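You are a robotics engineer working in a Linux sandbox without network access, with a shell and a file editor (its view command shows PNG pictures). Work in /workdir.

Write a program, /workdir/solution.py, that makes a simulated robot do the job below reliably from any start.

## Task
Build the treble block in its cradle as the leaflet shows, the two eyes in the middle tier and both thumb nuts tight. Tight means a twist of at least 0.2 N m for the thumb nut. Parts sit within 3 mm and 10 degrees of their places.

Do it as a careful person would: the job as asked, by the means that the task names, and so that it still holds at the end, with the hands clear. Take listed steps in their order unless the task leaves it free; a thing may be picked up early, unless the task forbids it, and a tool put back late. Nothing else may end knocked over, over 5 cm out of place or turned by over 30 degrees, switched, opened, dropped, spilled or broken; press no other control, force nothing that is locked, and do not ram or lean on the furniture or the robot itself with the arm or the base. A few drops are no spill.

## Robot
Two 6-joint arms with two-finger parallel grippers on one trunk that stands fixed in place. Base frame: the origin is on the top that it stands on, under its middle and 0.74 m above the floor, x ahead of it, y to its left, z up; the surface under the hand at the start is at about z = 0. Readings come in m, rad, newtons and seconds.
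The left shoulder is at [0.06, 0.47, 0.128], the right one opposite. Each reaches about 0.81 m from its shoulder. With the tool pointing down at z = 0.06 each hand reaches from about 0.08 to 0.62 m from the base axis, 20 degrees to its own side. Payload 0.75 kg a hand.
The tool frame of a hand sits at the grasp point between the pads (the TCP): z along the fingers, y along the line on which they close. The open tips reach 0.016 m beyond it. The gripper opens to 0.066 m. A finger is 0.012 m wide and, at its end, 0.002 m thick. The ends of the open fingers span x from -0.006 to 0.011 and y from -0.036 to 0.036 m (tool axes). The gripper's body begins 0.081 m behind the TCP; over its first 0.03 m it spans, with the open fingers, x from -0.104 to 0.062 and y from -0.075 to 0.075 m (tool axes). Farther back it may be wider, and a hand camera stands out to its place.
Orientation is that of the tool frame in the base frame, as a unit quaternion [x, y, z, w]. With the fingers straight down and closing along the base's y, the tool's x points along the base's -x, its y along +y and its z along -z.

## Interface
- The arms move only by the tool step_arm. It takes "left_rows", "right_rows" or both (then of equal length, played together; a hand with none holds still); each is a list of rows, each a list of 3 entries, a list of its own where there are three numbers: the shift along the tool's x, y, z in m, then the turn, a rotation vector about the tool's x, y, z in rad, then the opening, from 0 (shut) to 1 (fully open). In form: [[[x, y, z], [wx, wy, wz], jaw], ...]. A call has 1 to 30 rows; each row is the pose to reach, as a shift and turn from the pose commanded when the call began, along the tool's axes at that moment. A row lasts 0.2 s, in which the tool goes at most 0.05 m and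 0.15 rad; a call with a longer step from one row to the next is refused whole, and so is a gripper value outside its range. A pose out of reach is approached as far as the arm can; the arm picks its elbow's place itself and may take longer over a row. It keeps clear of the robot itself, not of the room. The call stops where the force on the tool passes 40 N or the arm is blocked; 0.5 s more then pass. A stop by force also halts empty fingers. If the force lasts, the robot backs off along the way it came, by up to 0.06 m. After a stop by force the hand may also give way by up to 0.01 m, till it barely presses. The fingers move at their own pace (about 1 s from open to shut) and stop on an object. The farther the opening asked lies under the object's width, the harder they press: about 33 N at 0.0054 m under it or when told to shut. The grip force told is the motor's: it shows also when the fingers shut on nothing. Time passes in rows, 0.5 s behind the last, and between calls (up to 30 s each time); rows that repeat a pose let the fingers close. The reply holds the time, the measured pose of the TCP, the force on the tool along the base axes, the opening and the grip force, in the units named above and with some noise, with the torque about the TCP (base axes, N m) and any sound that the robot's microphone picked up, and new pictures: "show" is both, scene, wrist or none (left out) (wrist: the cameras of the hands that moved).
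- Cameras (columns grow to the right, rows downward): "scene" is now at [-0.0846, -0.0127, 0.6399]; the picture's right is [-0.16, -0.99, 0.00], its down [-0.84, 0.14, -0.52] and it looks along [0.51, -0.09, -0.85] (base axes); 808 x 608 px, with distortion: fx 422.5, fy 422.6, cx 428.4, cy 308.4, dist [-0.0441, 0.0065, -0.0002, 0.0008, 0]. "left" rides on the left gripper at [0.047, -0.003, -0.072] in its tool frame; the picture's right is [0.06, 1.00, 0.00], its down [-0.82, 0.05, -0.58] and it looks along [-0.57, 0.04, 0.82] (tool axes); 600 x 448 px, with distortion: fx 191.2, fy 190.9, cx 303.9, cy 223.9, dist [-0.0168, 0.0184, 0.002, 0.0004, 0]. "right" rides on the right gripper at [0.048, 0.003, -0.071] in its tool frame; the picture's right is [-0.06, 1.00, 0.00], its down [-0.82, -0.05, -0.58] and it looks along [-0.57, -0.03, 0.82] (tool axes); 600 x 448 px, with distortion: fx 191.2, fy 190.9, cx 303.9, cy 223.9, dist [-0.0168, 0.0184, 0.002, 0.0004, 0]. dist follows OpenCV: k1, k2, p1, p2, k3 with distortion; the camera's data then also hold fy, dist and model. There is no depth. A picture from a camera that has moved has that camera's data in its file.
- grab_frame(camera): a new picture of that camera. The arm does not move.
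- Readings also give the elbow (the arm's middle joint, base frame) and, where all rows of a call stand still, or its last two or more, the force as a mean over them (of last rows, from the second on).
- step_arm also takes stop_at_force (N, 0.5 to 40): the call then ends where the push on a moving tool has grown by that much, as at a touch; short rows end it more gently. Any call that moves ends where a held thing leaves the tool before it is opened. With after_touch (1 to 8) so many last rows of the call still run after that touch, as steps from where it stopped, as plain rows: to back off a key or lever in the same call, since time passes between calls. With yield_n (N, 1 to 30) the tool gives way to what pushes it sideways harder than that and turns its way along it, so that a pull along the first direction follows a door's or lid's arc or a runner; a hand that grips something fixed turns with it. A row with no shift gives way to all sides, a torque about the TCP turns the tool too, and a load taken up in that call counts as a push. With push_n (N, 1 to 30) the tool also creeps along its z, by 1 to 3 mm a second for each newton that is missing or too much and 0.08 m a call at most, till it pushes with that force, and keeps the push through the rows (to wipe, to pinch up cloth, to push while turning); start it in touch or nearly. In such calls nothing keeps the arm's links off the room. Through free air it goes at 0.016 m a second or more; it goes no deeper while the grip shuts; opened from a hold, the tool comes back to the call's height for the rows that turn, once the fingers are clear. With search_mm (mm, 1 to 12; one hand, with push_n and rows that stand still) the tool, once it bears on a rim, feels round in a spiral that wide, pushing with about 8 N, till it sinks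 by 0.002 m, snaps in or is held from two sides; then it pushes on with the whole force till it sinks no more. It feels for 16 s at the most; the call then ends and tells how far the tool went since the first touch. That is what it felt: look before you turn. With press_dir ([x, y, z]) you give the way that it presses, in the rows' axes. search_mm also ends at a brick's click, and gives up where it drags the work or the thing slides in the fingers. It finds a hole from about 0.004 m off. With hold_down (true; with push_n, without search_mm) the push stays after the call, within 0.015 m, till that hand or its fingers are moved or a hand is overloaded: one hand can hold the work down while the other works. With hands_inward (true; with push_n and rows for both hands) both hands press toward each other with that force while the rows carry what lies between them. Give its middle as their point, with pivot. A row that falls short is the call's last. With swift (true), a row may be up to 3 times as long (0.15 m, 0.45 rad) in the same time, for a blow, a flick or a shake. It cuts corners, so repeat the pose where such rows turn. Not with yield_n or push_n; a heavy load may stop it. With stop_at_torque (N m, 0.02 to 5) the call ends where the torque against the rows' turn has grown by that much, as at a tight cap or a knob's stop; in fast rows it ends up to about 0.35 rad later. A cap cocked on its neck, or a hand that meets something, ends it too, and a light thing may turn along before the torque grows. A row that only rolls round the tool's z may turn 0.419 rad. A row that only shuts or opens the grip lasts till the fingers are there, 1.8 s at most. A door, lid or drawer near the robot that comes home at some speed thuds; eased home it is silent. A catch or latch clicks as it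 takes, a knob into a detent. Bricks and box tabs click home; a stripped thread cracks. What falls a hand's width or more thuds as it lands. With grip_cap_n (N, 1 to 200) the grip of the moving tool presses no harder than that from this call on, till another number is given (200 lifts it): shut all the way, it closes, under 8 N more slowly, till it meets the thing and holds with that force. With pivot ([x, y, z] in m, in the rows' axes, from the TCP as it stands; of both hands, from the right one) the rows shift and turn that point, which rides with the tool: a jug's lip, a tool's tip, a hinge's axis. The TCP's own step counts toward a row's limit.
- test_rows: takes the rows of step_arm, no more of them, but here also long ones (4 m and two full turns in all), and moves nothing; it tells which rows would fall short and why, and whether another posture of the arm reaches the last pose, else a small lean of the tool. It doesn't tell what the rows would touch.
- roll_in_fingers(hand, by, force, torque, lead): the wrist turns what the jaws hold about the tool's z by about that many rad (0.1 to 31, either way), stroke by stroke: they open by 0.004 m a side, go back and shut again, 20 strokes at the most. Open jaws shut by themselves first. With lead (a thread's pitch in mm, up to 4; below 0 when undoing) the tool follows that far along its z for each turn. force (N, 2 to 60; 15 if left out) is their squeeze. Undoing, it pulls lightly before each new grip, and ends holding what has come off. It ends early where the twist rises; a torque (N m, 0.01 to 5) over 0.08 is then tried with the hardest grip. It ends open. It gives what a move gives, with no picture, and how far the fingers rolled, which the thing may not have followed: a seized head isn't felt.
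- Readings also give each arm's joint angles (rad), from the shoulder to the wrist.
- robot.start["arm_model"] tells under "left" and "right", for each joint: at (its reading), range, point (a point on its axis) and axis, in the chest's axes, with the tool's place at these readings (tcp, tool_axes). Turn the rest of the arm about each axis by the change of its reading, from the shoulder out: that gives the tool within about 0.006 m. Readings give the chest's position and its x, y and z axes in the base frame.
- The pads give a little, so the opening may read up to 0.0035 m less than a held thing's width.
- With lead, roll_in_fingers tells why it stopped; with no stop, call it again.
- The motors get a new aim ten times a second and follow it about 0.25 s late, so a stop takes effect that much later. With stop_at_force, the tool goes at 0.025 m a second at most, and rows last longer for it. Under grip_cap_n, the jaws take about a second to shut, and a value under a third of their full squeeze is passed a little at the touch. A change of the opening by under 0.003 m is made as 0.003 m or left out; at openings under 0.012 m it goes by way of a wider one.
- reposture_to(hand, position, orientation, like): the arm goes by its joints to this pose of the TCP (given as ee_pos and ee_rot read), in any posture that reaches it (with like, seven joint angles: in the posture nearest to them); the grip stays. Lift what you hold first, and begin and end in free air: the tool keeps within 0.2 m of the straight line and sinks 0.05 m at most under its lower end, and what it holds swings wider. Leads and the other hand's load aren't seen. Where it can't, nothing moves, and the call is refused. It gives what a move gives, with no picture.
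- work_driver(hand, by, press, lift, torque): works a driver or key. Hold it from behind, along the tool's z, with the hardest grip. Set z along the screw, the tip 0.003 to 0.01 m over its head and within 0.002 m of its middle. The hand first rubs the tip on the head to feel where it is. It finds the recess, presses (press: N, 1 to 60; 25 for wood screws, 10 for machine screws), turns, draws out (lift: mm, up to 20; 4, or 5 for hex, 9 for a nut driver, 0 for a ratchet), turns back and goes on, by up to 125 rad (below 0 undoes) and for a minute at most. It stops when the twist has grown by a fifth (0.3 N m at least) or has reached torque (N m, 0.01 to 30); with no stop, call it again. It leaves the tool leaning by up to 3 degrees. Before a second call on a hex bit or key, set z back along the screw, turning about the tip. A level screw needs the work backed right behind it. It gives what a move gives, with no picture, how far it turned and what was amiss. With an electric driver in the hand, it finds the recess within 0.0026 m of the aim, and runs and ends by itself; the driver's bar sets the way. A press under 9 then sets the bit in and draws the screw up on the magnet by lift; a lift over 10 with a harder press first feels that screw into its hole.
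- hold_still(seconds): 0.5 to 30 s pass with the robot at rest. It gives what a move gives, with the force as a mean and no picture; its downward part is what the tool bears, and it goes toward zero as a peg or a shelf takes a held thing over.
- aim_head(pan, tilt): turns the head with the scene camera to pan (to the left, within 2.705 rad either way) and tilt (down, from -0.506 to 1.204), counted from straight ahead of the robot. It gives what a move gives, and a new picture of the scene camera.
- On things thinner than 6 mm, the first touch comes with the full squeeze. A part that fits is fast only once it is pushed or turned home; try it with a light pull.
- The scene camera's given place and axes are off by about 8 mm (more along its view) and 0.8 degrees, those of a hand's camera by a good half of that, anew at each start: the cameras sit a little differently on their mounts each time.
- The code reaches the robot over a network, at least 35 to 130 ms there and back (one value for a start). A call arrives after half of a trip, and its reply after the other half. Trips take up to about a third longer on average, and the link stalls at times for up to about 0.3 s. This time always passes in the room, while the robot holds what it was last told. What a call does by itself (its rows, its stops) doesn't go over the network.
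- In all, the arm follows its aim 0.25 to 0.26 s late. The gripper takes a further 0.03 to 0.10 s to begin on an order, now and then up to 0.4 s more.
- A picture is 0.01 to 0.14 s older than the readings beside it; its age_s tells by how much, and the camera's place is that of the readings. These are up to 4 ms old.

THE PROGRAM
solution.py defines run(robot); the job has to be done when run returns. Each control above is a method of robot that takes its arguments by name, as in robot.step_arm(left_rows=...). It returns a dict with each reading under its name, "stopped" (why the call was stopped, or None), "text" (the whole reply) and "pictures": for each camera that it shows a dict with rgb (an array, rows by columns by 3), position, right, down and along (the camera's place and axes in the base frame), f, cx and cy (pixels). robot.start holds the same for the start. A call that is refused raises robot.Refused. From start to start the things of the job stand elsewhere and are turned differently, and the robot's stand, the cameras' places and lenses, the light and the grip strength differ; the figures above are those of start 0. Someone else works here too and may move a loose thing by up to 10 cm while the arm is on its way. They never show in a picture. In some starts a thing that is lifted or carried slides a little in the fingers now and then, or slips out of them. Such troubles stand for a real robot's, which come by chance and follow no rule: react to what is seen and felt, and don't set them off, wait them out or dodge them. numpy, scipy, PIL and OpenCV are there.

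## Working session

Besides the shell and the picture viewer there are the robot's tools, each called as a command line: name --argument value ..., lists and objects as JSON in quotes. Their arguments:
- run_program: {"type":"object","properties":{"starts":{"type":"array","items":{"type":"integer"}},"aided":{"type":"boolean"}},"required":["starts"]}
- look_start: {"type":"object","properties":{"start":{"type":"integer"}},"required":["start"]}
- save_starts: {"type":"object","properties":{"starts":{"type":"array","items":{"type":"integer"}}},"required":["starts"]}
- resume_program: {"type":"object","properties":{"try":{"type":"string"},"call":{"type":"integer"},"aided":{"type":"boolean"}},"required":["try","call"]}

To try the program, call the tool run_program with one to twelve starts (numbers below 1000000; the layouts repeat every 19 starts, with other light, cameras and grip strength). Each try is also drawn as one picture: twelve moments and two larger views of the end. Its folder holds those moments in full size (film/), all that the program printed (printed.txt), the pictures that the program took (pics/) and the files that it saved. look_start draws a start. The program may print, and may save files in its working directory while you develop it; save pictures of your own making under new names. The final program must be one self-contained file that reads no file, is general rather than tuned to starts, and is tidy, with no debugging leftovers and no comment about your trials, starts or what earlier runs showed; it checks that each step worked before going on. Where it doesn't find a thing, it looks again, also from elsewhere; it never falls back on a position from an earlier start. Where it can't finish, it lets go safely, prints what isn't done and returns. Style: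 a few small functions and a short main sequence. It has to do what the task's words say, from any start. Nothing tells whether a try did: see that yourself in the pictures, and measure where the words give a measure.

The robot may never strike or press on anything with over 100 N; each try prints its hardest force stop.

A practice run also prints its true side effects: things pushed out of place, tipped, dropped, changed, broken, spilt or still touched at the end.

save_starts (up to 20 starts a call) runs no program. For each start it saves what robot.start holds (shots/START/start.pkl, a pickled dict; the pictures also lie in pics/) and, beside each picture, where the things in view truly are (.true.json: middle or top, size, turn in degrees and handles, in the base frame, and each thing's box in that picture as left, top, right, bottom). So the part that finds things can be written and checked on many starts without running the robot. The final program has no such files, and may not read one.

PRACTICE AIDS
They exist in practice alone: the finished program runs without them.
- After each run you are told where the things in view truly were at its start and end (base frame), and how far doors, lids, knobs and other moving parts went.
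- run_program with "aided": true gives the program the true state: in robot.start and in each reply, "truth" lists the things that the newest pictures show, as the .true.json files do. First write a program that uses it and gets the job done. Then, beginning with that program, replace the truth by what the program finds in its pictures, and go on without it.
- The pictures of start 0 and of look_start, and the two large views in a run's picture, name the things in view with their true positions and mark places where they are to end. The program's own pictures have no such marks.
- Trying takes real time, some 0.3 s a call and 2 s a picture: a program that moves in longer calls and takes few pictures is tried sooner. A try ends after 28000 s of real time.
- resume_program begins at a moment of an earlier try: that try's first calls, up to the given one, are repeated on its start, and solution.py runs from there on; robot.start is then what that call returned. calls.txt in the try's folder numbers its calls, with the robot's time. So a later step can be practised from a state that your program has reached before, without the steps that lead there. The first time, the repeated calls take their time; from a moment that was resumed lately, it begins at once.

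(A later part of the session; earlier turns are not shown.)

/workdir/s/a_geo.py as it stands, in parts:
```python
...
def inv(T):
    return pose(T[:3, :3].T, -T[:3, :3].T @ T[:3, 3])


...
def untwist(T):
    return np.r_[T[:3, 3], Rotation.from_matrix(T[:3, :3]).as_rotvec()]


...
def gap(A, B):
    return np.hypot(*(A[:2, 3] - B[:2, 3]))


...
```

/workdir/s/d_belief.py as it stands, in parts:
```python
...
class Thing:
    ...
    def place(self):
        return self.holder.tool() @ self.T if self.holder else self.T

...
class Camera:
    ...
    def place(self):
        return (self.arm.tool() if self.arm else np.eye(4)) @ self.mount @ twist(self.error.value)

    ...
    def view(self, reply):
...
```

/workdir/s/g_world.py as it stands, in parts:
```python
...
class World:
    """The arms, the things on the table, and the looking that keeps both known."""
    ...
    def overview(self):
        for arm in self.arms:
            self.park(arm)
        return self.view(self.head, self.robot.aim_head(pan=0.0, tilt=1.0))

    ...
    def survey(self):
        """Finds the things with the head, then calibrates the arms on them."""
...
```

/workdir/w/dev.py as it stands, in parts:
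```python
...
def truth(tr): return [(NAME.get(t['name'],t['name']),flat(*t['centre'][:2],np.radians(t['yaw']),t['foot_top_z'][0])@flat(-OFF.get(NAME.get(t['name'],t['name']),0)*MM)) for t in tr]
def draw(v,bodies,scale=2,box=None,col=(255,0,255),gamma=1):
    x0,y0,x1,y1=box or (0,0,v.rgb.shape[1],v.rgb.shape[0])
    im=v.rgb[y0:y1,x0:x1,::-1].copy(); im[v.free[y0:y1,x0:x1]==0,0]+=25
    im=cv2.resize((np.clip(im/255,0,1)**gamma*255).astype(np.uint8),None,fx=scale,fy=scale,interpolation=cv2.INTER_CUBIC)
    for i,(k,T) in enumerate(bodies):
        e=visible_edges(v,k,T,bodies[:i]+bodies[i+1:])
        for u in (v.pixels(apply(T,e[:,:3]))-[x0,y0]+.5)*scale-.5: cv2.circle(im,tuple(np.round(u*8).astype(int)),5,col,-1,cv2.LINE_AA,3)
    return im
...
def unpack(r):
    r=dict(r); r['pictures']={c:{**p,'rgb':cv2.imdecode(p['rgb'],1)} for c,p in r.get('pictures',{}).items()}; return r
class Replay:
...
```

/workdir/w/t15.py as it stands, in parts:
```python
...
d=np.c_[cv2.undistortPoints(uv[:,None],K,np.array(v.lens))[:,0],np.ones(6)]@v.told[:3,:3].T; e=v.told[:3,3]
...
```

```bash
cd /workdir && cat s/e_arm.py s/f_plan.py s/g_world.py s/z_main.py w/log2.py w/dev.py
```

```text
# ---------------------------------------------------------------- the arms

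OPENING = 66 * MM
EASE_IN = (0.6, 0.35, 0.2, 0.1, 0.05, 0.02, 0, 0)


class Arm:
    """One arm. q is in the robot's readings; tool poses are true ones, through the calibration."""

    def __init__(self, robot, side):
        self.robot, self.side = robot, side
        self.signs = np.array([-1, 1, 1, -1, 1, -1]) if side == "left" else np.ones(6)
        self.offsets = Error(np.array([25, 25, 25, 45, 45, 45]) * 1e-3)
        self.flex = Error(np.array([0, 1.5, 2, 10, 10, 0]) * 1e-3)
        self.base = Error(spread(2, 3))
        self.local = Error(spread(0.5, 2.5))
        self.camera = Camera(side, self)
        self.errors = [self.offsets, self.flex, self.base, self.local, self.camera.error]
        self.jaw, self.load, self.pictured = OPENING, None, np.eye(4)
        self.way, self.trim = np.zeros(6), np.zeros((2, 6))
        self.read(robot.start)
        self.take_aim()

    def read(self, reply):
        """The angles read coarsely; the places of the tool and the elbow sharpen them."""
        q = np.delete(reply[self.side + "_joint angles"], 2) * self.signs
        T, axes, at = chain(q, self.side)
        slope = np.vstack([np.cross(axes, T[:3, 3] - at).T, np.cross(axes, at[2] - at).T * [1, 1, 0, 0, 0, 0]])
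        miss = np.r_[reply[self.side + "_ee_pos"] - T[:3, 3], reply[self.side + "_elbow"] - at[2]]
        self.set_joints(q + np.linalg.solve(slope.T @ slope + 0.02 * np.eye(6), slope.T @ miss))
        self.width, self.reply = reply[self.side + "_gripper_width"], reply

    def set_joints(self, q):
        self.q, self.torques = q, weight_torques(q, self.side)

    def take_aim(self):
        """Rows count from the commanded pose, so make that a known one."""
        self.goal = self.q.copy()
        self.command = self.aim_for(self.q, np.zeros(6))
        T = forward(self.command, self.side)
        self.read(self.robot.reposture_to(hand=self.side, position=T[:3, 3].tolist(),
                                          orientation=Rotation.from_matrix(T[:3, :3]).as_quat().tolist()))

    def true_joints(self, q=None):
        torques = self.torques if q is None else weight_torques(q, self.side)
        return (self.q if q is None else q) + self.offsets.value + self.flex.value * torques

    def tool(self, q=None):
        return twist(self.base.value) @ forward(self.true_joints(q), self.side) @ twist(self.local.value)

    def joints_for(self, T):
        q = inverse(inv(twist(self.base.value)) @ T @ inv(twist(self.local.value)), self.side) - self.offsets.value
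        return q - self.flex.value * weight_torques(q, self.side)

    def links(self):
        T, axes, at = chain(self.true_joints(), self.side)
        gear, base = np.vstack([np.cross(at, axes).T, axes.T]), twist(self.base.value)
        return [(self.offsets, base, gear), (self.flex, base, gear * self.torques), (self.base, base, np.eye(6)),
                (self.local, self.tool(), np.eye(6))]

    def aim_for(self, q, way):
        """The command that brings the joints to q against their weight and their friction."""
        torques = weight_torques(q, self.side)
        sag = torques * [0, 3.1, 1.8, 17, 7, 0] + [0, 3.7, 0, 0, 1.5, 0]
        friction = np.array([2.7, 9.5 + 1.45 * abs(torques[1]), 8, 2.5, 4, 4])
        return q + (way * friction - sag) * 1e-3 + (self.trim[0] * (1 - way) + self.trim[1] * (1 + way)) / 2

    def play(self, commands, show=False):
        """Sends joint commands as rows. Raises Trouble if the arm is stopped or falls short."""
        steps = [self.command]
        for q in commands:
            move = abs(untwist(inv(forward(steps[-1], self.side)) @ forward(q, self.side)))
            n = int(max(np.linalg.norm(move[:3]) / 0.046, np.linalg.norm(move[3:]) / 0.14)) + 1
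            steps += list(np.linspace(steps[-1], q, n + 1)[1:])
        for first in range(1, len(steps), 30):
            back = inv(forward(self.command, self.side))
            moves = [untwist(back @ forward(q, self.side)).tolist() for q in steps[first:first + 30]]
            rows = {self.side + "_rows": [[m[:3], m[3:], self.jaw / OPENING] for m in moves]}
            self.command = steps[first + len(moves) - 1]
            self.read(self.robot.step_arm(**rows, show="wrist" if show and first + 30 >= len(steps) else "none"))
            if self.reply["stopped"] or "short by" in self.reply["text"]:
                print("STOP", self.reply["stopped"], [l for l in self.reply["text"].split("\n") if "short by" in l])  #DBG
                self.take_aim()
                raise Trouble(f"the {self.side} arm was held up")

    def follow(self, path, show=False, learn=0.0):
        """Goes through these joint angles, a row to each."""
        commands, turning_point = [], self.goal.copy()
        for q in path:
            moving = abs(q - turning_point) > 1e-3
            way = np.where(moving, np.sign(q - turning_point), self.way)
            if way[1] != self.way[1]:
                commands.append(self.aim_for(self.goal, way))
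            turning_point = np.where(moving | (way * (q - turning_point) > 0), q, turning_point)
            self.way, self.goal = way, q
            commands.append(self.aim_for(q, way))
        self.play(commands, show)
        self.trim[(self.way > 0).astype(int), range(6)] += learn * np.clip(self.goal - self.q, -0.01, 0.01)

    def line(self, T, show=False, step=8 * MM):
        """Goes straight to T, slowing down at the end."""
        start = self.tool(self.goal)
        move = untwist(inv(start) @ T)
        n = int(np.linalg.norm(move[:3]) / step) + 2
        shares = np.r_[np.arange(1, n) / n, 1 - 0.4 / n, 1, 1]
        self.follow([self.joints_for(start @ twist(move * share)) for share in shares], show)

    def come_down(self, T, height, show=False, learn=0.5):
        """Comes down on T from above and a little aside, which leaves every joint's friction on a known side."""
        aside = np.cross(UP, T[:3, 3] - shoulder(self.side)) * 0.2 * height
        above = [self.joints_for(shifted(T, UP * height * share + aside * share ** 2)) for share in (1, *EASE_IN)]
        self.follow([*np.linspace(self.goal, above[0], 4)[1:], *above], show, learn)

    def set_jaw(self, width, show=False):
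        self.jaw = float(np.clip(width, 0, OPENING))
        self.play([self.command] * 3, show)

    def cloud(self):
        """Points on the hand and on what it holds, in the tool's frame."""
        points = HAND_POINTS + HAND_SPREAD * max(self.width, self.jaw)
        if self.load is None:
            return points
        return np.vstack([points] + [apply(self.load.T, prism.rims[:, :3]) for prism in SHAPES[self.load.kind]])

    def travel(self, q, relief, show=False):
        """Goes to the joint angles q on an arch that clears the relief."""
        n = int(max(abs(q - self.goal) @ [0.6, 0.6, 0.4, 0.2, 0.2, 0] / 0.03, abs(q - self.goal).max() / 0.1)) + 2
        path, cloud = np.linspace(self.goal, q, n + 1), self.cloud()[::3]
        lift = np.zeros(n + 1)
        for k in range(n + 1):
            while lift[k] < 0.3 and relief.clearance(apply(self.tool(self.raised(path[k], lift[k])), cloud), WIDE) < 0.012:
                lift[k] += 0.008
        lift = np.minimum(np.maximum.accumulate(lift), np.maximum.accumulate(lift[::-1])[::-1])
        lift = np.max([lift, np.r_[lift[1:], 0], np.r_[0, lift[:-1]]], 0)
        lift = np.max([height - 0.02 * abs(np.arange(n + 1) - k) for k, height in enumerate(lift)], 0)
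        rise = [self.raised(self.goal, h) for h in np.arange(0.02, lift[0], 0.02)]
        sink = [self.raised(q, h) for h in np.arange(0.02, lift[-1], 0.02)[::-1]]
        print("travel", self.side, n, lift.max().round(3), lift[[0, -1]].round(3))  #DBG
        self.follow([*rise, *map(self.raised, path, lift), *sink, q, q, q], show)

    def raised(self, q, lift):
        """The joint angles for the same pose higher up, drawn in where that is out of reach."""
        T = shifted(forward(q, self.side), UP * lift)
        wrist = T[:3, 3] - T[:3, 2] * HAND - shoulder(self.side)
        reach = max(0.598, np.linalg.norm(wrist - UP * lift))
        inward = min(0, np.sqrt(max(reach ** 2 - wrist[2] ** 2, 0.01)) / np.hypot(*wrist[:2]) - 1)
        higher = inverse(shifted(T, wrist * [inward, inward, 0]), self.side)
        higher[5] += np.round((q[5] - higher[5]) / (2 * np.pi)) * 2 * np.pi
        return np.clip(higher, np.minimum(LOWEST, q), np.maximum(HIGHEST, q))


# ---------------------------------------------------------------- room to move

SNUG, EASY, WIDE = 3, 9, 41  # by how many mm things are widened in the relief
CORNER = np.array([-0.25, -0.95])


class Relief:
    """How high everything stands, on a grid of 1 mm."""

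    def __init__(self, things, table=TABLE, leaflet=None):
        height = np.zeros((1900, 1250), np.uint8)
        x, y = (CORNER[k] + np.arange(n) * MM for k, n in enumerate(height.shape[::-1]))
        height[(y < table[0, 1] - 0.06) | (y > table[1, 1] + 0.06)] = 100
        height[:, x > table[1, 0] + 0.01] = 255
        if leaflet is not None:
            rows = (y > leaflet[0, 1] - 0.012) & (y < leaflet[1, 1] + 0.012)
            height[rows] = np.maximum(height[rows], np.clip((x - leaflet[0, 0] + 0.008) * 1700, 0, 255))
        blocks = [(circle(0.06), 0.255)]
        blocks += [(circle(r, *shoulder(side)[:2]), z) for side in SIDES for r, z in ((0.104, 0.17),)]
        for thing in things:
            blocks += [(apply(thing.T, np.c_[p.loops[0], p.loops[0][:, 0] * 0 + p.z1])[:, :2], thing.T[2, 3] + p.z1)
                       for p in SHAPES[thing.kind]]
        for outline, top in sorted(blocks, key=lambda block: block[1]):
            cells = np.round((outline - CORNER) / MM).astype(np.int32)
            cv2.fillPoly(height, [cells], min(255, int(top / MM + 0.7)))
        self.maps = {n: cv2.dilate(height, cv2.getStructuringElement(cv2.MORPH_ELLIPSE if n < 20 else 0, (n, n)))
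                     for n in (SNUG, EASY, WIDE)}

    def heights(self, points, width):
        cells = np.clip(((points[:, :2] - CORNER) / MM + 0.5).astype(int), 0, (1249, 1899))
        return self.maps[width][cells[:, 1], cells[:, 0]] * MM

    def clearance(self, points, width):
        return (points[:, 2] - self.heights(points, width)).min()


# ---------------------------------------------------------------- looking

STOCK = {"cradle": 1, "bolted cheek": 1, "partition": 2, "strapped cheek": 1, "wooden spacer": 4,
         "small eye": 1, "large eye": 1, "bush": 3, "sheave": 3, "nut": 2}
# Turn toward the middle, radius, height, lean, side lean and roll of the tool for each calibration picture.
SWEEP = ((0.1, 0.46, 0.18, 0.0, 0.0, 0.0), (0.15, 0.3, 0.17, -0.2, 0.2, 0.9), (0.6, 0.27, 0.21, 0.1, 0.0, -0.7),
         (1.15, 0.3, 0.17, -0.1, -0.2, 0.2), (1.2, 0.47, 0.17, 0.1, 0.0, 1.5), (0.9, 0.5, 0.17, 0.25, 0.0, 2.6),
         (0.8, 0.38, 0.24, 0.3, 0.3, 1.0), (1.0, 0.5, 0.17, 0.45, -0.1, -0.1), (0.95, 0.52, 0.16, 0.2, 0.1, -1.3),
         (0.6, 0.46, 0.17, 0.1, -0.3, -2.4), (0.45, 0.38, 0.2, 0.4, -0.3, -0.6))


class World:
    """The arms, the things on the table, and the looking that keeps both known."""

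    def __init__(self, robot):
        self.robot, self.belief, self.head = robot, Belief(), Camera("scene")
        self.arms = [Arm(robot, side) for side in SIDES]
        self.things, self.table, self.leaflet = [], TABLE, None
        self.errors = [self.head.error] + [error for arm in self.arms for error in arm.errors]
        for error in self.errors:
            self.belief.doubt(error, error.sigma)

    def loose(self, kind=None):
        return [t for t in self.things if not t.built and not t.holder and kind in (None, t.kind)]

    def relief(self, without=None):
        return Relief([t for t in self.things if not t.holder and t is not without], self.table, self.leaflet)

    def park(self, arm):
        q = np.array([0.1 * SIDES[arm.side], -0.3, 1.6, 0, 1.7, 0])
        if abs(arm.goal - q).max() > 0.01:
            arm.travel(q, self.relief())

    def view(self, camera, reply):
        """The camera's picture, less what the hands, the arms and the leaflet hide."""
        view, back = camera.view(reply), inv(camera.place())
        ball = np.vstack([np.eye(3), -np.eye(3)]) * 0.055
        for arm in self.arms:
            hand = apply(back @ arm.tool(), HAND_POINTS + HAND_SPREAD * arm.width)
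            pieces = [hand[HAND_SPREAD[:, 1] > 0], hand[HAND_SPREAD[:, 1] < 0]]
            if arm is not camera.arm:
                at = chain(arm.q, arm.side)[2]
                joints = [at[0] * [1, 1, 0], at[0], at[2], at[3]]
                pieces += [hand[HAND_SPREAD[:, 1] == 0]]
                pieces += [apply(back, np.vstack([a + ball, b + ball])) for a, b in zip(joints, joints[1:])]
            for piece in pieces:
                if (piece[:, 2] > 0.01).any():
                    view.cover(piece[piece[:, 2] > 0.01], 4)
        if self.leaflet is not None:
            sheet = apply(back, np.vstack([np.linspace(a, b, 9) for a in self.leaflet for b in self.leaflet]))
            if (sheet[:, 2] > 0.01).any():
                view.cover(sheet[sheet[:, 2] > 0.01], 3)
        return view

    def sightings(self, view, camera, known=(), least=0.6):
        """What the picture shows on the table besides the known things: kind, pose and quality, best first."""
        table = TableMap(view, camera.place(), self.table)
        for thing in known:
            table.strike(thing.kind, thing.place())
        found = [(kind, *fit_on_table(view, camera.place(), kind, T), score) for kind, T, score in table.things(STOCK)]
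        found = [(kind, T, share + score) for kind, T, share, score in found if share > least]
        return sorted(found, key=lambda sighting: -sighting[2])

    def add(self, sightings):
        for kind, T, _ in sightings:
            if sum(thing.kind == kind for thing in self.things) < STOCK[kind]:
                self.things.append(Thing(kind, T))
                self.belief.doubt(self.things[-1], LYING)

    def drift(self, arm):
        """What the last picture told about this arm's local error fades as the hand moves on."""
        move = untwist(inv(arm.pictured) @ forward(arm.q, arm.side))
        keep = 0.95 * np.exp(-np.linalg.norm(move[:3]) / 0.15 - np.linalg.norm(move[3:]) / 0.7)
        arm.local.value, arm.pictured = arm.local.value * keep, forward(arm.q, arm.side)
        self.belief.doubt(arm.local, arm.local.sigma * np.sqrt(1 - keep ** 2), keep)

    def edges_in(self, view, camera, things):
        """The visible edges of each of these things."""
        back, eye = inv(camera.place()), camera.place()[:3, 3]
        near = [(t, back @ t.place()) for t in self.things
                if camera.arm is None or np.linalg.norm(t.place()[:3, 3] - eye) < 0.42]
        edges = {}
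        for thing, T in near:
            if thing in things:
                others = [(t.kind, at) for t, at in near if t is not thing and
                          (t.holder or gap(t.place(), thing.place()) < (0.25 if t.kind == "bolted cheek" else 0.12))]
                edges[thing] = visible_edges(view, thing.kind, T, others)
        return {thing: e for thing, e in edges.items() if len(e) >= 25}

    def track(self, view, camera, things, reach=4):
        """Fits the things' edges in the picture. Returns for each thing in sight the share of edges that fit."""
        edges, shares = self.edges_in(view, camera, things), {}
        shifts = {}
        for thing, e in edges.items():
            T = inv(camera.place()) @ thing.place()
            uv, normal = view.across(apply(T, e[:, :3]), e[:, 3:] @ T[:3, :3].T)[:2]
            shift, score = view.best_shift(uv, normal, reach)
            if score > 0.12:
                shifts[thing] = (e[:, :3].mean(0), view.pixels(apply(T, e[:, :3].mean(0))) + shift)

        def evidence(step):
            back, found = inv(camera.place()), []
            if step is None:
                return [(t, *spot_evidence(view, back @ t.place(), *spot, 1.5)) for t, spot in shifts.items()]
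            if step == 2.5:
                edges.update(self.edges_in(view, camera, shifts))
            for thing in shifts:
                H, g, shares[thing] = edge_evidence(view, edges[thing], back @ thing.place(), step)
                if step > 2.5 or shares[thing] > 0.35:
                    found.append((thing, H, g))
            return found

        self.belief.update(camera, evidence, (None, 4, 3, 2.5, 2, 1.5))
        return {thing: shares.get(thing, 0) for thing in edges}

    def look(self, arm, things=None, reach=4):
        """Takes in the picture of the arm's last move."""
        self.drift(arm)
        arm.view = self.view(arm.camera, arm.reply)
        things = things or [t for t in self.things if not t.built or t.kind in ("cradle", "bolted cheek")]
        return self.track(arm.view, arm.camera, things, reach)

    def overview(self):
        for arm in self.arms:
            self.park(arm)
        return self.view(self.head, self.robot.aim_head(pan=0.0, tilt=1.0))

    def pin_down(self, view, camera):
        """Pairs what a hand camera shows with the things, under the shift that most pairs share."""
        found = self.sightings(view, camera, least=0.3)
        pairs = [(thing, T) for kind, T, _ in found for thing in self.loose(kind) if gap(T, thing.T) < 0.07]
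        shifts = np.array([T[:2, 3] - thing.T[:2, 3] for thing, T in pairs]).reshape(-1, 2)
        votes = [np.exp(-((shifts - s) ** 2).sum(1) / 0.015 ** 2).sum() - 10 * np.hypot(*s) for s in shifts]
        back, middle = inv(camera.place()), UP * SIGHT_LEVEL
        spots = [(thing, view.pixels(apply(back @ T, middle))) for (thing, T), s in zip(pairs, shifts)
                 if np.hypot(*(s - shifts[np.argmax(votes)])) < 0.02]
        print("pin", len(found), len(spots), shifts[np.argmax(votes)].round(3) if votes else None)  #DBG
        return spots

    def take_spots(self, view, camera, spots):
        self.belief.update(camera, lambda _: [
            (t, *spot_evidence(view, inv(camera.place()) @ t.T, UP * SIGHT_LEVEL, uv, 2)) for t, uv in spots], range(3))

    def survey(self):
        """Finds the things with the head, then calibrates the arms on them."""
        view = self.overview()
        table = TableMap(view, self.head.place())
        self.table, self.leaflet = table.table_bounds(), table.leaflet()
        view.cover(apply(inv(self.head.place()), self.leaflet), 3)
        self.add(self.sightings(view, self.head))
        print("table", self.table.ravel().round(3), self.leaflet[:2, :2].ravel().round(3), len(self.things))  #DBG
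        self.track(view, self.head, self.things)
        shots = [(self.head, view, None)]
        for arm in self.arms:
            relief, sign = self.relief(), -SIDES[arm.side]
            for heading, radius, height, lean, side_lean, roll in SWEEP:
                R = turn(2, sign * heading)
                T = pose(R @ turn(1, -lean) @ turn(0, sign * side_lean) @ DOWN @ turn(2, sign * roll),
                         shoulder(arm.side) * [1, 1, 0] + R[:, 0] * radius + UP * height)
                q = inverse(T, arm.side)
                if room_to_limits(q) > 0 and relief.clearance(apply(T, arm.cloud()), WIDE) > 0.025:
                    arm.travel(q, relief, show=True)
                    self.drift(arm)
                    view = self.view(arm.camera, arm.reply)
                    self.take_spots(view, arm.camera, self.pin_down(view, arm.camera))
                    shots.append((arm.camera, view, arm.q))
            self.park(arm)
        for reach in (5, 3):
            self.calibrate(shots, reach)

    def calibrate(self, shots, reach):
        """Goes through the pictures anew, by their edges, starting from what they have given so far."""
        for error in self.errors:
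            self.belief.doubt(error, error.sigma)
        for thing in self.things:
            self.belief.doubt(thing, LYING)
        now = [arm.q for arm in self.arms]
        for camera, view, q in shots:
            if camera.arm:
                camera.arm.set_joints(q)
                self.drift(camera.arm)
            shares = self.track(view, camera, self.things, reach)
            print(camera.name, " ".join(f"{s:.2f}" for s in shares.values()), "" if not camera.arm else (camera.arm.local.value * 1e3).round(1))  #DBG
        for arm, q in zip(self.arms, now):
            arm.set_joints(q)
            print(arm.side, *[(e.value * 1e3).round(1) for e in arm.errors])  #DBG


def run(robot):
    world = World(robot)
    world.survey()

# ---- dev wrapper
np.set_printoptions(precision=3, suppress=True, linewidth=170)
class Logged:
    def __init__(s, robot):
        s._r=robot; s.start=robot.start; s.Refused=robot.Refused; s.log=[('start',{},s._strip(robot.start),None)]
    def _strip(s,r):
        r=dict(r)
        r['pictures']={c:{k:(cv2.imencode('.png',v,[cv2.IMWRITE_PNG_COMPRESSION,1])[1] if k=='rgb' else v) for k,v in p.items()} for c,p in r.get('pictures',{}).items()}
        return r
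    def __getattr__(s,name):
        f=getattr(s._r,name)
        def call(**kw):
            r=f(**kw); s.log.append((name,kw,s._strip(r),None)); return r
        return call
_run=run
def run(robot):
    import pickle,time
    robot=Logged(robot); t=time.time()
    try: _run(robot)
    finally: pickle.dump(robot.log,open('log.pkl','wb')); print('real %.0f cpu %.0f'%(time.time()-t,time.process_time()))
import sys,glob,pickle,json,time; sys.path.insert(0,'/workdir/w')
from plot import *
def _src(upto='z'): return ''.join(open(f).read() for f in sorted(glob.glob('/workdir/s/[a-z]_*.py')) if f.split('/')[-1][0]<=upto)
exec(compile(_src(),'src','exec')); open('/workdir/w/src','w').write(_src())
np.set_printoptions(precision=3, suppress=True, linewidth=170)
NAME={'block partition':'partition','block sheave':'sheave','sheave bush':'bush','large eye spacer':'large eye','small eye spacer':'small eye','thumb nut':'nut'}
OFF={'wooden spacer':1,'large eye':20.5,'small eye':13.5}
def truth(tr): return [(NAME.get(t['name'],t['name']),flat(*t['centre'][:2],np.radians(t['yaw']),t['foot_top_z'][0])@flat(-OFF.get(NAME.get(t['name'],t['name']),0)*MM)) for t in tr]
def draw(v,bodies,scale=2,box=None,col=(255,0,255),gamma=1):
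    x0,y0,x1,y1=box or (0,0,v.rgb.shape[1],v.rgb.shape[0])
    im=v.rgb[y0:y1,x0:x1,::-1].copy(); im[v.free[y0:y1,x0:x1]==0,0]+=25
    im=cv2.resize((np.clip(im/255,0,1)**gamma*255).astype(np.uint8),None,fx=scale,fy=scale,interpolation=cv2.INTER_CUBIC)
    for i,(k,T) in enumerate(bodies):
        e=visible_edges(v,k,T,bodies[:i]+bodies[i+1:])
        for u in (v.pixels(apply(T,e[:,:3]))-[x0,y0]+.5)*scale-.5: cv2.circle(im,tuple(np.round(u*8).astype(int)),5,col,-1,cv2.LINE_AA,3)
    return im
def loadlog(run): return pickle.load(open(glob.glob(f'/workdir/runs/{run}*/log.pkl')[0],'rb'))
def unpack(r):
    r=dict(r); r['pictures']={c:{**p,'rgb':cv2.imdecode(p['rgb'],1)} for c,p in r.get('pictures',{}).items()}; return r
class Replay:
    class Refused(Exception): pass
    def __init__(s,run): s.log=loadlog(run); s.start=unpack(s.log[0][2]); s.i=0
    def __getattr__(s,name):
        def call(**kw):
            want=kw.get('show','none')!='none'
            s.i+=1
            if s.i>=len(s.log): raise StopIteration
            while name=='step_arm' and want and not s.log[s.i][2]['pictures'] and len(s.log[s.i][1].get('left_rows',s.log[s.i][1].get('right_rows',[])))==30: s.i+=1
            assert s.log[s.i][0]==name,(s.i,name,s.log[s.i][0])
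            return unpack(s.log[s.i][2])
        return call
```

View /workdir/start0/pics/000_scene.png

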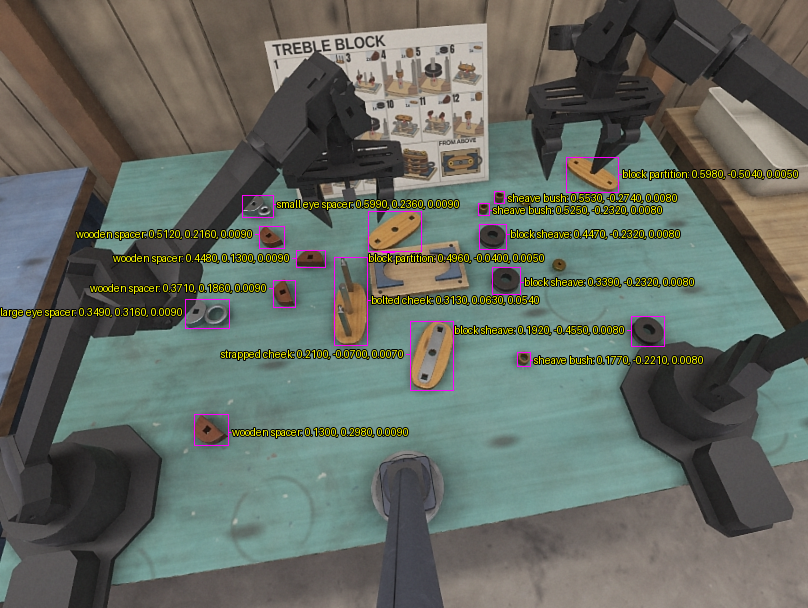

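```bash
cd /workdir && ls runs runs/016*/ w shots | head -150; cat runs/016*/printed.txt | cut -c1-200 | head -120; cat w/plot.py
```

```text
runs:
002_start2
003_start2
004_start2
005_start0
006_start2
007_start3
008_start4
009_start4
010_start4
011_start4
012_start9
013_start4
014_start4
015_start4
016_start3

runs/016_start3/:
calls.txt
film
film.png
log.pkl
pics
printed.txt
solution.py

shots:
0
1
10
11
12
13
14
15
16
17
18
2
3
4
5
6
7
8
9

w:
a.png
arm1.py
arm2.py
b.png
ba006.pkl
ba007.pkl
ba1.py
ba2.py
cams.pkl
cols.pkl
dev.py
kin0.py
ld.py
lib0.py
log.py
log2.py
m0.png
m1.png
m2.png
m3.png
m4.png
plot.py
scenecams.pkl
src
t1.py
t10.py
t11.py
t12.py
t13.py
t14.py
t15.py
t2.py
t3.py
t4.py
t5.py
t6.py
t7.py
t8.py
t9.py
vis1.py
travel left 39 0.0 [0. 0.]
travel right 34 0.0 [0. 0.]
table [ 0.002 -0.636  0.75   0.6  ] [ 0.562 -0.226  0.562  0.185] 17
travel left 24 0.0 [0. 0.]
pin 3 1 [0.006 0.005]
travel left 20 0.0 [0. 0.]
pin 1 1 [ 0.009 -0.019]
travel left 24 0.0 [0. 0.]
pin 11 7 [0.005 0.017]
travel left 23 0.0 [0. 0.]
pin 7 6 [0.007 0.004]
travel left 21 0.0 [0. 0.]
pin 8 7 [-0.001 -0.001]
travel left 13 0.0 [0. 0.]
pin 5 3 [ 0.001 -0.001]
travel left 23 0.0 [0. 0.]
pin 8 7 [0.001 0.003]
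travel left 24 0.0 [0. 0.]
pin 6 5 [-0.001  0.003]
travel left 18 0.0 [0. 0.]
pin 7 5 [0.001 0.001]
travel left 14 0.0 [0. 0.]
pin 7 6 [-0.    -0.001]
travel left 22 0.0 [0. 0.]
pin 3 1 [-0.001 -0.001]
travel left 31 0.0 [0. 0.]
travel right 24 0.0 [0. 0.]
pin 2 2 [ 0.017 -0.015]
travel right 20 0.0 [0. 0.]
pin 4 3 [-0.004 -0.004]
travel right 24 0.0 [0. 0.]
pin 10 8 [-0.    -0.025]
travel right 23 0.0 [0. 0.]
pin 8 7 [ 0.01  -0.009]
travel right 21 0.0 [0. 0.]
pin 9 7 [-0.002 -0.002]
travel right 13 0.0 [0. 0.]
pin 9 7 [-0.001 -0.   ]
travel right 23 0.0 [0. 0.]
pin 10 9 [-0.    -0.001]
travel right 24 0.0 [0. 0.]
pin 8 6 [-0.001  0.001]
travel right 18 0.0 [0. 0.]
pin 7 5 [ 0. -0.]
travel right 14 0.0 [0. 0.]
pin 6 5 [-0.     0.001]
travel right 22 0.0 [0. 0.]
pin 5 3 [0. 0.]
travel right 31 0.0 [0. 0.]
scene 0.99 0.95 0.98 0.99 1.00 0.97 0.94 0.97 0.97 0.88 0.95 0.95 0.90 0.95 0.96 0.99 0.88 
left 0.66 0.87 [-0.  0. -0. -0.  0. -0.]
left 0.68 [ 0.  -0.  -0.  -0.3 -0.4  0.1]
left 0.97 0.99 0.91 0.98 0.92 0.94 [ 0.  -0.1  0.  -0.2  0.2  0.2]
left 0.95 0.88 0.90 0.97 0.93 [ 0.1 -0.1 -0.1  0.4  0.4  0.7]
left 0.99 0.89 0.84 0.90 0.94 0.93 0.98 [ 0.   0.   0.1  0.5 -0.8 -1. ]
left 0.95 0.82 0.94 0.92 0.83 [-0.1 -0.  -0.2  0.   0.4 -0.1]
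left 1.00 0.92 0.87 0.97 0.99 0.88 [ 0.   0.1 -0.3 -0.8  1.2 -0.4]
left 0.94 0.90 0.93 0.81 0.97 [-0.2 -0.1 -0.1 -1.4 -0.1  0.4]
left 0.95 0.95 0.88 0.97 0.94 0.81 0.99 [-0.1  0.1 -0.2 -0.6 -0.2  0.1]
left 0.99 0.68 0.88 0.98 0.96 1.00 0.94 [-0.  -0.3  0.  -1.4  0.7 -0.2]
left 0.91 1.00 0.93 0.98 [ 0.2 -0.   0.2 -0.7  0.4 -1.4]
right 0.79 0.83 0.96 [-0.  -0.  -0.  -0.1  0.1 -0. ]
right 0.90 0.92 0.95 0.78 [-0.  -0.1 -0.1 -0.3 -0.  -0.9]
right 0.85 1.00 0.93 0.85 0.72 [ 0.2  0.1 -0.1 -0.3  0.7 -0.1]
right 0.68 0.94 0.76 0.85 0.75 0.92 0.90 [ 0.2  0.  -0.4  1.1  0.5 -1.6]
right 0.94 0.94 0.89 0.77 0.94 0.96 0.96 [ 0.1  0.2 -0.2  0.3 -0.4 -0.5]
right 0.96 0.88 0.80 0.74 0.88 0.77 0.98 [0.1 0.  0.1 0.5 0.1 0.3]
right 0.94 0.91 0.81 0.80 0.95 0.88 [ 0.2 -0.1  0.2 -0.7  1.4  0.3]
right 0.80 0.97 0.76 0.86 0.90 0.85 0.94 0.96 [-0.1 -0.2 -0.1 -0.5  0.4 -0.3]
right 0.85 0.90 0.73 0.70 0.95 0.89 0.80 [-0.2 -0.1 -0.  -0.6 -0.2  2.1]
right 0.90 0.93 0.97 0.99 0.73 0.89 [ 0.1  0.1 -0.  -0.4 -0.3  1. ]
right 0.83 0.93 0.95 0.75 1.00 [-0.1  0.1  0.3  0.2  0.2  1.4]
left [  2.3   7.6  -2.7 -13.8   8.  -37.6] [ 0.  -0.4 -0.3 -0.9 -3.2  0. ] [-3.1  2.6  0.3 -0.5 -2.4  3.7] [ 0.2 -0.   0.2 -0.8  0.4 -1.3] [-2.   4.5  7.2 -1.   4.2  2.5]
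right [-10.3   0.8  -4.3  60.4 -12.4  11.5] [ 0.  -0.2 -0.2 -4.6 -2.2  0. ] [-5.2 -2.2  2.   2.8  2.8 -6. ] [-0.1  0.1  0.3  0.2  0.2  1.4] [ 0.1 -4.1 -4.4 -1.9 -0.2  0.1]
scene 0.99 0.94 0.98 0.99 1.00 0.97 0.94 0.97 0.97 0.87 0.94 0.94 0.90 0.94 0.96 0.99 0.88 
left 0.66 0.87 [ 0.  -0.   0.  -0.1  0.1 -0.1]
left 0.67 [ 0.  -0.   0.  -0.3 -0.4  0.1]
left 0.97 0.99 0.92 0.98 0.92 0.94 [ 0.  -0.1  0.  -0.1 -0.1  0.3]
left 0.94 0.84 0.90 0.97 0.93 [ 0.  -0.  -0.1  0.7  0.1  0.8]
left 0.98 0.89 0.84 0.90 0.94 0.93 0.98 [-0.   0.   0.1  0.5 -0.8 -1.1]
left 0.93 0.83 0.95 0.92 0.84 [-0.1 -0.  -0.2 -0.   0.4 -0.2]
left 1.00 0.92 0.86 0.96 0.99 0.88 [ 0.   0.1 -0.3 -0.9  1.1 -0.5]
left 0.94 0.90 0.94 0.84 0.97 [-0.1 -0.  -0.1 -1.  -0.1  0.4]
left 0.94 0.95 0.88 0.96 0.94 0.83 0.99 [-0.1  0.1 -0.1 -0.3 -0.3  0.1]
left 0.99 0.69 0.88 0.98 0.96 1.00 0.94 [-0.1 -0.3  0.  -1.2  0.6 -0.2]
left 0.89 1.00 0.93 0.98 [ 0.2 -0.   0.2 -0.6  0.4 -1.4]
right 0.79 0.83 0.96 [-0.   0.   0.  -0.   0.1  0.1]
right 0.90 0.91 0.96 0.77 [ 0.  -0.1 -0.  -0.5 -0.  -0.8]
right 0.85 1.00 0.93 0.86 0.75 [ 0.1  0.1 -0.   0.   0.6 -0.1]
right 0.69 0.93 0.75 0.85 0.74 0.93 0.92 [ 0.1  0.  -0.3  1.   0.5 -1.6]
right 0.94 0.94 0.88 0.77 0.94 0.96 0.96 [ 0.   0.2 -0.1  0.4 -0.6 -0.3]
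right 0.95 0.88 0.79 0.74 0.88 0.77 0.98 [ 0.1 -0.   0.   0.5  0.1  0.3]
right 0.94 0.92 0.81 0.78 0.95 0.88 [ 0.1 -0.2  0.2 -0.2  1.3  0.1]
right 0.84 0.97 0.77 0.86 0.90 0.86 0.95 0.96 [-0.1 -0.3 -0.  -0.3  0.6 -0.3]
right 0.83 0.90 0.74 0.70 0.95 0.90 0.79 [-0.2 -0.2  0.  -0.5  0.1  2. ]
right 0.90 0.92 0.98 0.99 0.74 0.89 [-0.   0.  -0.1 -0.4 -0.2  1.3]
right 0.80 0.93 0.94 0.75 1.00 [-0.1  0.1  0.2  0.   0.4  1.6]
left [  1.3   9.9  -3.3 -14.    7.9 -37.7] [ 0.  -0.5 -0.3 -0.5 -3.2  0. ] [-3.2  2.8  0.8 -1.  -3.2  3.8] [ 0.2 -0.   0.2 -0.7  0.4 -1.3] [-2.1  4.4  7.3 -0.9  4.3  2.7]
right [ -9.9   2.9  -4.9  60.3 -13.1  11.7] [ 0.  -0.3 -0.2 -5.3 -2.1  0. ] [-5.9 -2.4  3.   3.5  2.9 -6.7] [-0.1  0.1  0.2  0.   0.4  1.6] [ 0.2 -4.2 -4.3 -1.9 -0.2  0. ]
real 123 cpu 32
import numpy as np,cv2
COL=[(200,0,0),(0,0,220),(0,150,0),(0,140,220),(180,0,180),(150,150,0),(0,0,0)]
def panel(series,title='',w=600,h=260,dots=False):
    im=np.full((h,w,3),255,np.uint8)
    X=np.concatenate([np.asarray(s[0],float) for s in series]);Y=np.concatenate([np.asarray(s[1],float) for s in series])
    x0,x1,y0,y1=np.nanmin(X),np.nanmax(X),np.nanmin(Y),np.nanmax(Y); x1+=1e-9;y1+=1e-9
    f=lambda x,y:np.c_[45+(np.asarray(x)-x0)/(x1-x0)*(w-55),h-20-(np.asarray(y)-y0)/(y1-y0)*(h-40)]
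    for y in np.linspace(y0,y1,5):
        p=f([x0,x1],[y,y]).astype(int); cv2.line(im,tuple(p[0]),tuple(p[1]),(220,220,220)); cv2.putText(im,'%.3g'%y,(0,p[0,1]+4),0,.38,(0,0,0))
    for x in np.linspace(x0,x1,5): cv2.putText(im,'%.3g'%x,(int(f([x],[y0])[0,0])-15,h-4),0,.38,(0,0,0))
    for k,s in enumerate(series):
        p=f(s[0],s[1]); p=p[np.isfinite(p).all(1)].astype(np.int32)
        if not dots: cv2.polylines(im,[p],False,COL[k%7],1,cv2.LINE_AA)
        for a in p: cv2.circle(im,tuple(a),2 if dots else 1,COL[k%7],-1)
    cv2.putText(im,title,(50,13),0,.45,(0,0,0)); return im
def grid(ims,n):
    ims=list(ims)
    while len(ims)%n: ims.append(ims[0]*0)
    return np.vstack([np.hstack(ims[k:k+n]) for k in range(0,len(ims),n)])
```

```bash
cd /workdir && cat w/t13.py w/t15.py && cat > w/t16.py <<'E'
from dev import *
import io,contextlib
r=Replay('016'); w=World(r)
with contextlib.redirect_stdout(io.StringIO()): w.survey()
T={}
for n,kw,rep,_ in r.log:
    for t in rep.get('truth',[]) or []: T[(t['name'],round(t['centre'][0],2),round(t['centre'][1],2))]=t
tr=truth(list(T.values()))
for k,P in tr:
    c=[t for t in w.things if t.kind==k and gap(t.T,P)<0.03]
    if c: d=untwist(inv(P)@c[0].T); print(k,P[:3,3],(c[0].T[:3,3]-P[:3,3])*1e3,np.degrees(d[3:]))
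    else: print(k,P[:3,3],'MISSING')
print([t.kind for t in w.things])
pickle.dump([(t.kind,t.T) for t in w.things],open('w/things016.pkl','wb'))
rep=[unpack(x[2]) for x in r.log if x[0]=='aim_head'][0]
v=w.view(w.head,rep)
cv2.imwrite('w/a.png',draw(v,[(t.kind,inv(w.head.place())@t.T) for t in w.things],2))
E
time python3 w/t16.py
```

```text
from dev import *
SC=pickle.load(open('w/scenecams.pkl','rb')); print(len(HAND_POINTS))
ims=[]
for k in range(19):
    s=pickle.load(open(f'shots/{k}/start.pkl','rb')); v=View(s['pictures']['scene']); cam=SC[k][0]
    tr=json.load(open(f'shots/{k}/pics/000_scene.true.json')); tr=truth(tr if isinstance(tr,list) else tr['things'])
    for side in SIDES:
        q=np.array(s[side+'_joint angles'])[[0,1,3,4,5,6]]*([-1,1,1,-1,1,-1] if side=='left' else 1); T,ax,at=chain(q,side)
        H=HAND_POINTS+HAND_SPREAD*.066
        for part in (HAND_SPREAD[:,1]>0,HAND_SPREAD[:,1]<0,HAND_SPREAD[:,1]==0): v.cover(apply(inv(cam)@T,H[part]),8)
        ball=np.vstack([np.eye(3),-np.eye(3)])*.055
        for a,b in ((at[0]*[1,1,0],at[0]),(at[0],at[2]),(at[2],at[3])): v.cover(apply(inv(cam),np.vstack([a+ball,b+ball])),6)
    t=time.time(); m=TableMap(v,cam); B=m.table_bounds()
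    try: L=m.leaflet()
    except Trouble: L=np.array([[x,y,z] for x,z in((B[1,0]-.19,0),(B[1,0]-.03,.26)) for y in B[:,1].mean()+np.array([-.21,.21])]); print('no leaflet')
    print('   ',B.ravel(),L[:2,:2].ravel()); v.cover(apply(inv(cam),L),3); m=TableMap(v,cam,B); t1=time.time(); F=m.things(list(SHAPES)); F=[(f[0],*fit_on_table(v,cam,f[0],f[1]),f[2]) for f in F]; t2=time.time(); out=[]
    used=set(); E=[]
    for kind,T in tr:
        if not v.shows(apply(inv(cam)@T,np.zeros((1,3))))[0]: continue
        c=[(gap(T,f[1]),i) for i,f in enumerate(F)]; d,i=min(c)
        if d>.012 or F[i][0]!=kind: out.append(('MISS',kind,T[:2,3],F[i][0] if d<.03 else None)); continue
        used.add(i); p=2*np.pi/LOOKS_ALIKE[kind]; E.append((d*1000,np.degrees(abs((yaw_of(T)-yaw_of(F[i][1])+p/2)%p-p/2))*(p>1),F[i][2],F[i][3]))
    E=np.array(E); print(k,'%.1f %.1f'%(t1-t,t2-t1),len(E),E.max(0)[:2].round(1),E.min(0)[2:].round(2),out,[(f[0],f[1][:2,3].round(2).tolist(),round(float(f[2]),2),round(float(f[3]),2)) for i,f in enumerate(F) if i not in used])
    if k<4: ims.append(draw(v,[(f[0],inv(cam)@f[1]) for f in F],1))
cv2.imwrite('w/a.png',grid(ims,2))
from dev import *
log=loadlog('007'); r=[unpack(l[2]) for l in log if 'scene' in l[2].get('pictures',{})][1]; p=r['pictures']['scene']; v=View(p)
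K=np.array([[v.focal[0],0,v.centre[0]],[0,v.focal[1],v.centre[1]],[0,0,1]])
uv=np.array([[334,204],[544,204],[319.3,32],[561.7,32],[158,142],[720,143]],float)
d=np.c_[cv2.undistortPoints(uv[:,None],K,np.array(v.lens))[:,0],np.ones(6)]@v.told[:3,:3].T; e=v.told[:3,3]
F=e+d*(-e[2]/d[:,2:]); print(F[[0,1,4,5]]); w=F[0,1]-F[1,1]; s=w/(d[2,1]-d[3,1]); print(e+d[2:4]*s)
bolted cheek [0.55  0.389 0.   ] [-6.172  3.657  0.027] [  -0.       0.002 -179.682]
wooden spacer [ 0.15  -0.149  0.   ] [-7.803  0.295  0.021] [-0.001  0.001  0.243]
wooden spacer [ 0.316 -0.021  0.   ] [-7.495  2.484  0.041] [0.    0.    0.358]
bush [ 0.383 -0.305  0.   ] [-5.086  1.216 -0.003] [ -0.      0.    -69.751]
sheave [ 0.294 -0.322  0.   ] [-5.905  0.433  0.01 ] [ -0.     -0.    -10.641]
partition [0.509 0.075 0.   ] [-5.177  2.075  0.001] [   0.001   -0.005 -179.899]
large eye [0.439 0.193 0.   ] [-7.344  2.518 -0.057] [-0.003  0.005  1.449]
small eye [0.248 0.1   0.   ] [-5.296  3.064 -0.005] [0.    0.001 0.381]
bush [ 0.512 -0.23   0.   ] [-4.896  1.263 -0.003] [-0.    -0.     5.849]
sheave [ 0.272 -0.454  0.   ] [-5.063  0.178  0.001] [  0.     -0.001 131.994]
partition [ 0.49  -0.104  0.   ] [-5.436  1.77  -0.001] [  0.003  -0.003 179.703]
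wooden spacer [0.158 0.222 0.   ] [-5.738  0.664  0.01 ] [-0.     0.001 -0.505]
wooden spacer [0.134 0.339 0.   ] [-7.874  1.31  -0.006] [-0.    -0.    -0.582]
bush [ 0.258 -0.03   0.   ] [-6.076  1.594 -0.025] [ -0.     -0.    -16.948]
sheave [ 0.501 -0.381  0.   ] [-5.264  1.175  0.008] [ 0.001 -0.001 64.905]
strapped cheek [0.331 0.17  0.   ] [-6.292  1.95   0.008] [  0.004   0.002 179.856]
['wooden spacer', 'bush', 'wooden spacer', 'sheave', 'wooden spacer', 'sheave', 'large eye', 'sheave', 'bush', 'small eye', 'bush', 'partition', 'nut', 'wooden spacer', 'strapped cheek', 'partition', 'bolted cheek']
real	0m32.247s
user	0m37.835s
sys	0m0.423s
```

View /workdir/w/a.png

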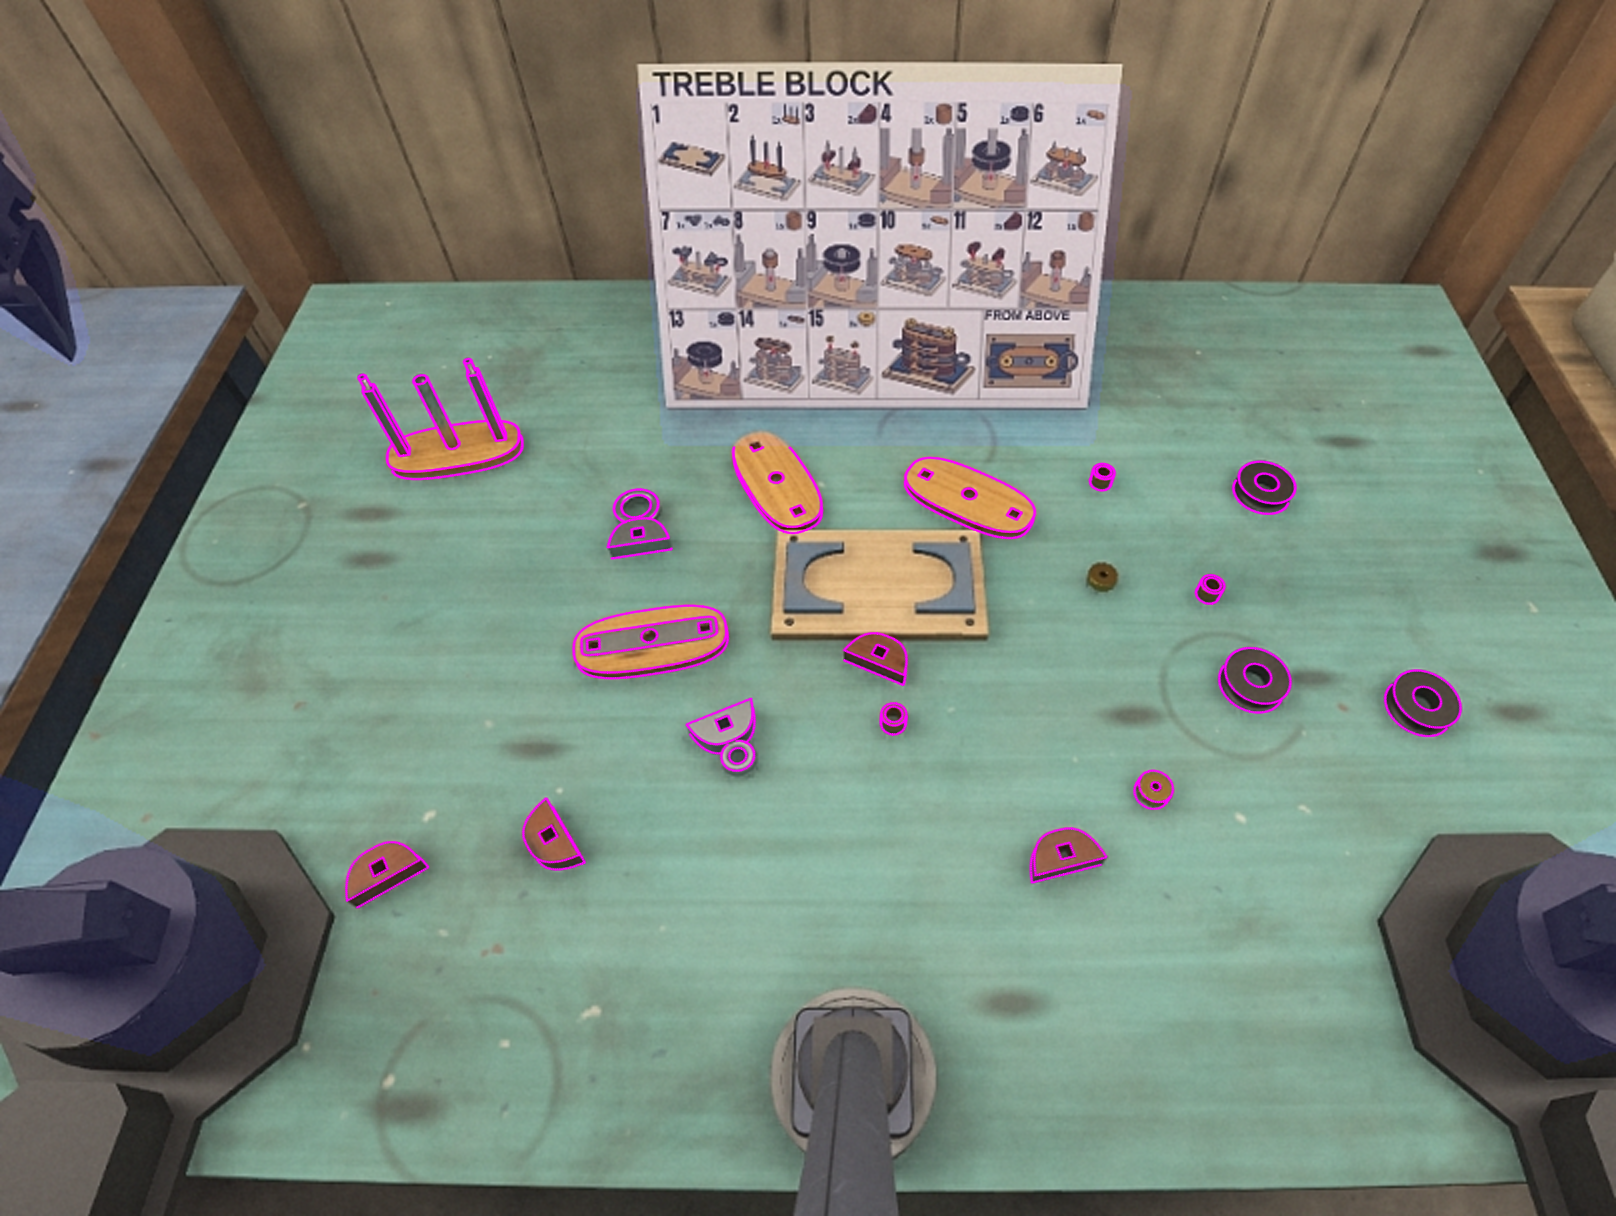

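```bash
cd /workdir && cp s/z_main.py w/z_keep.py && cat > s/z_main.py <<'E'


def run(robot):
    world = World(robot)
    world.overview()
E
./mk
```

```text
(no output)
```

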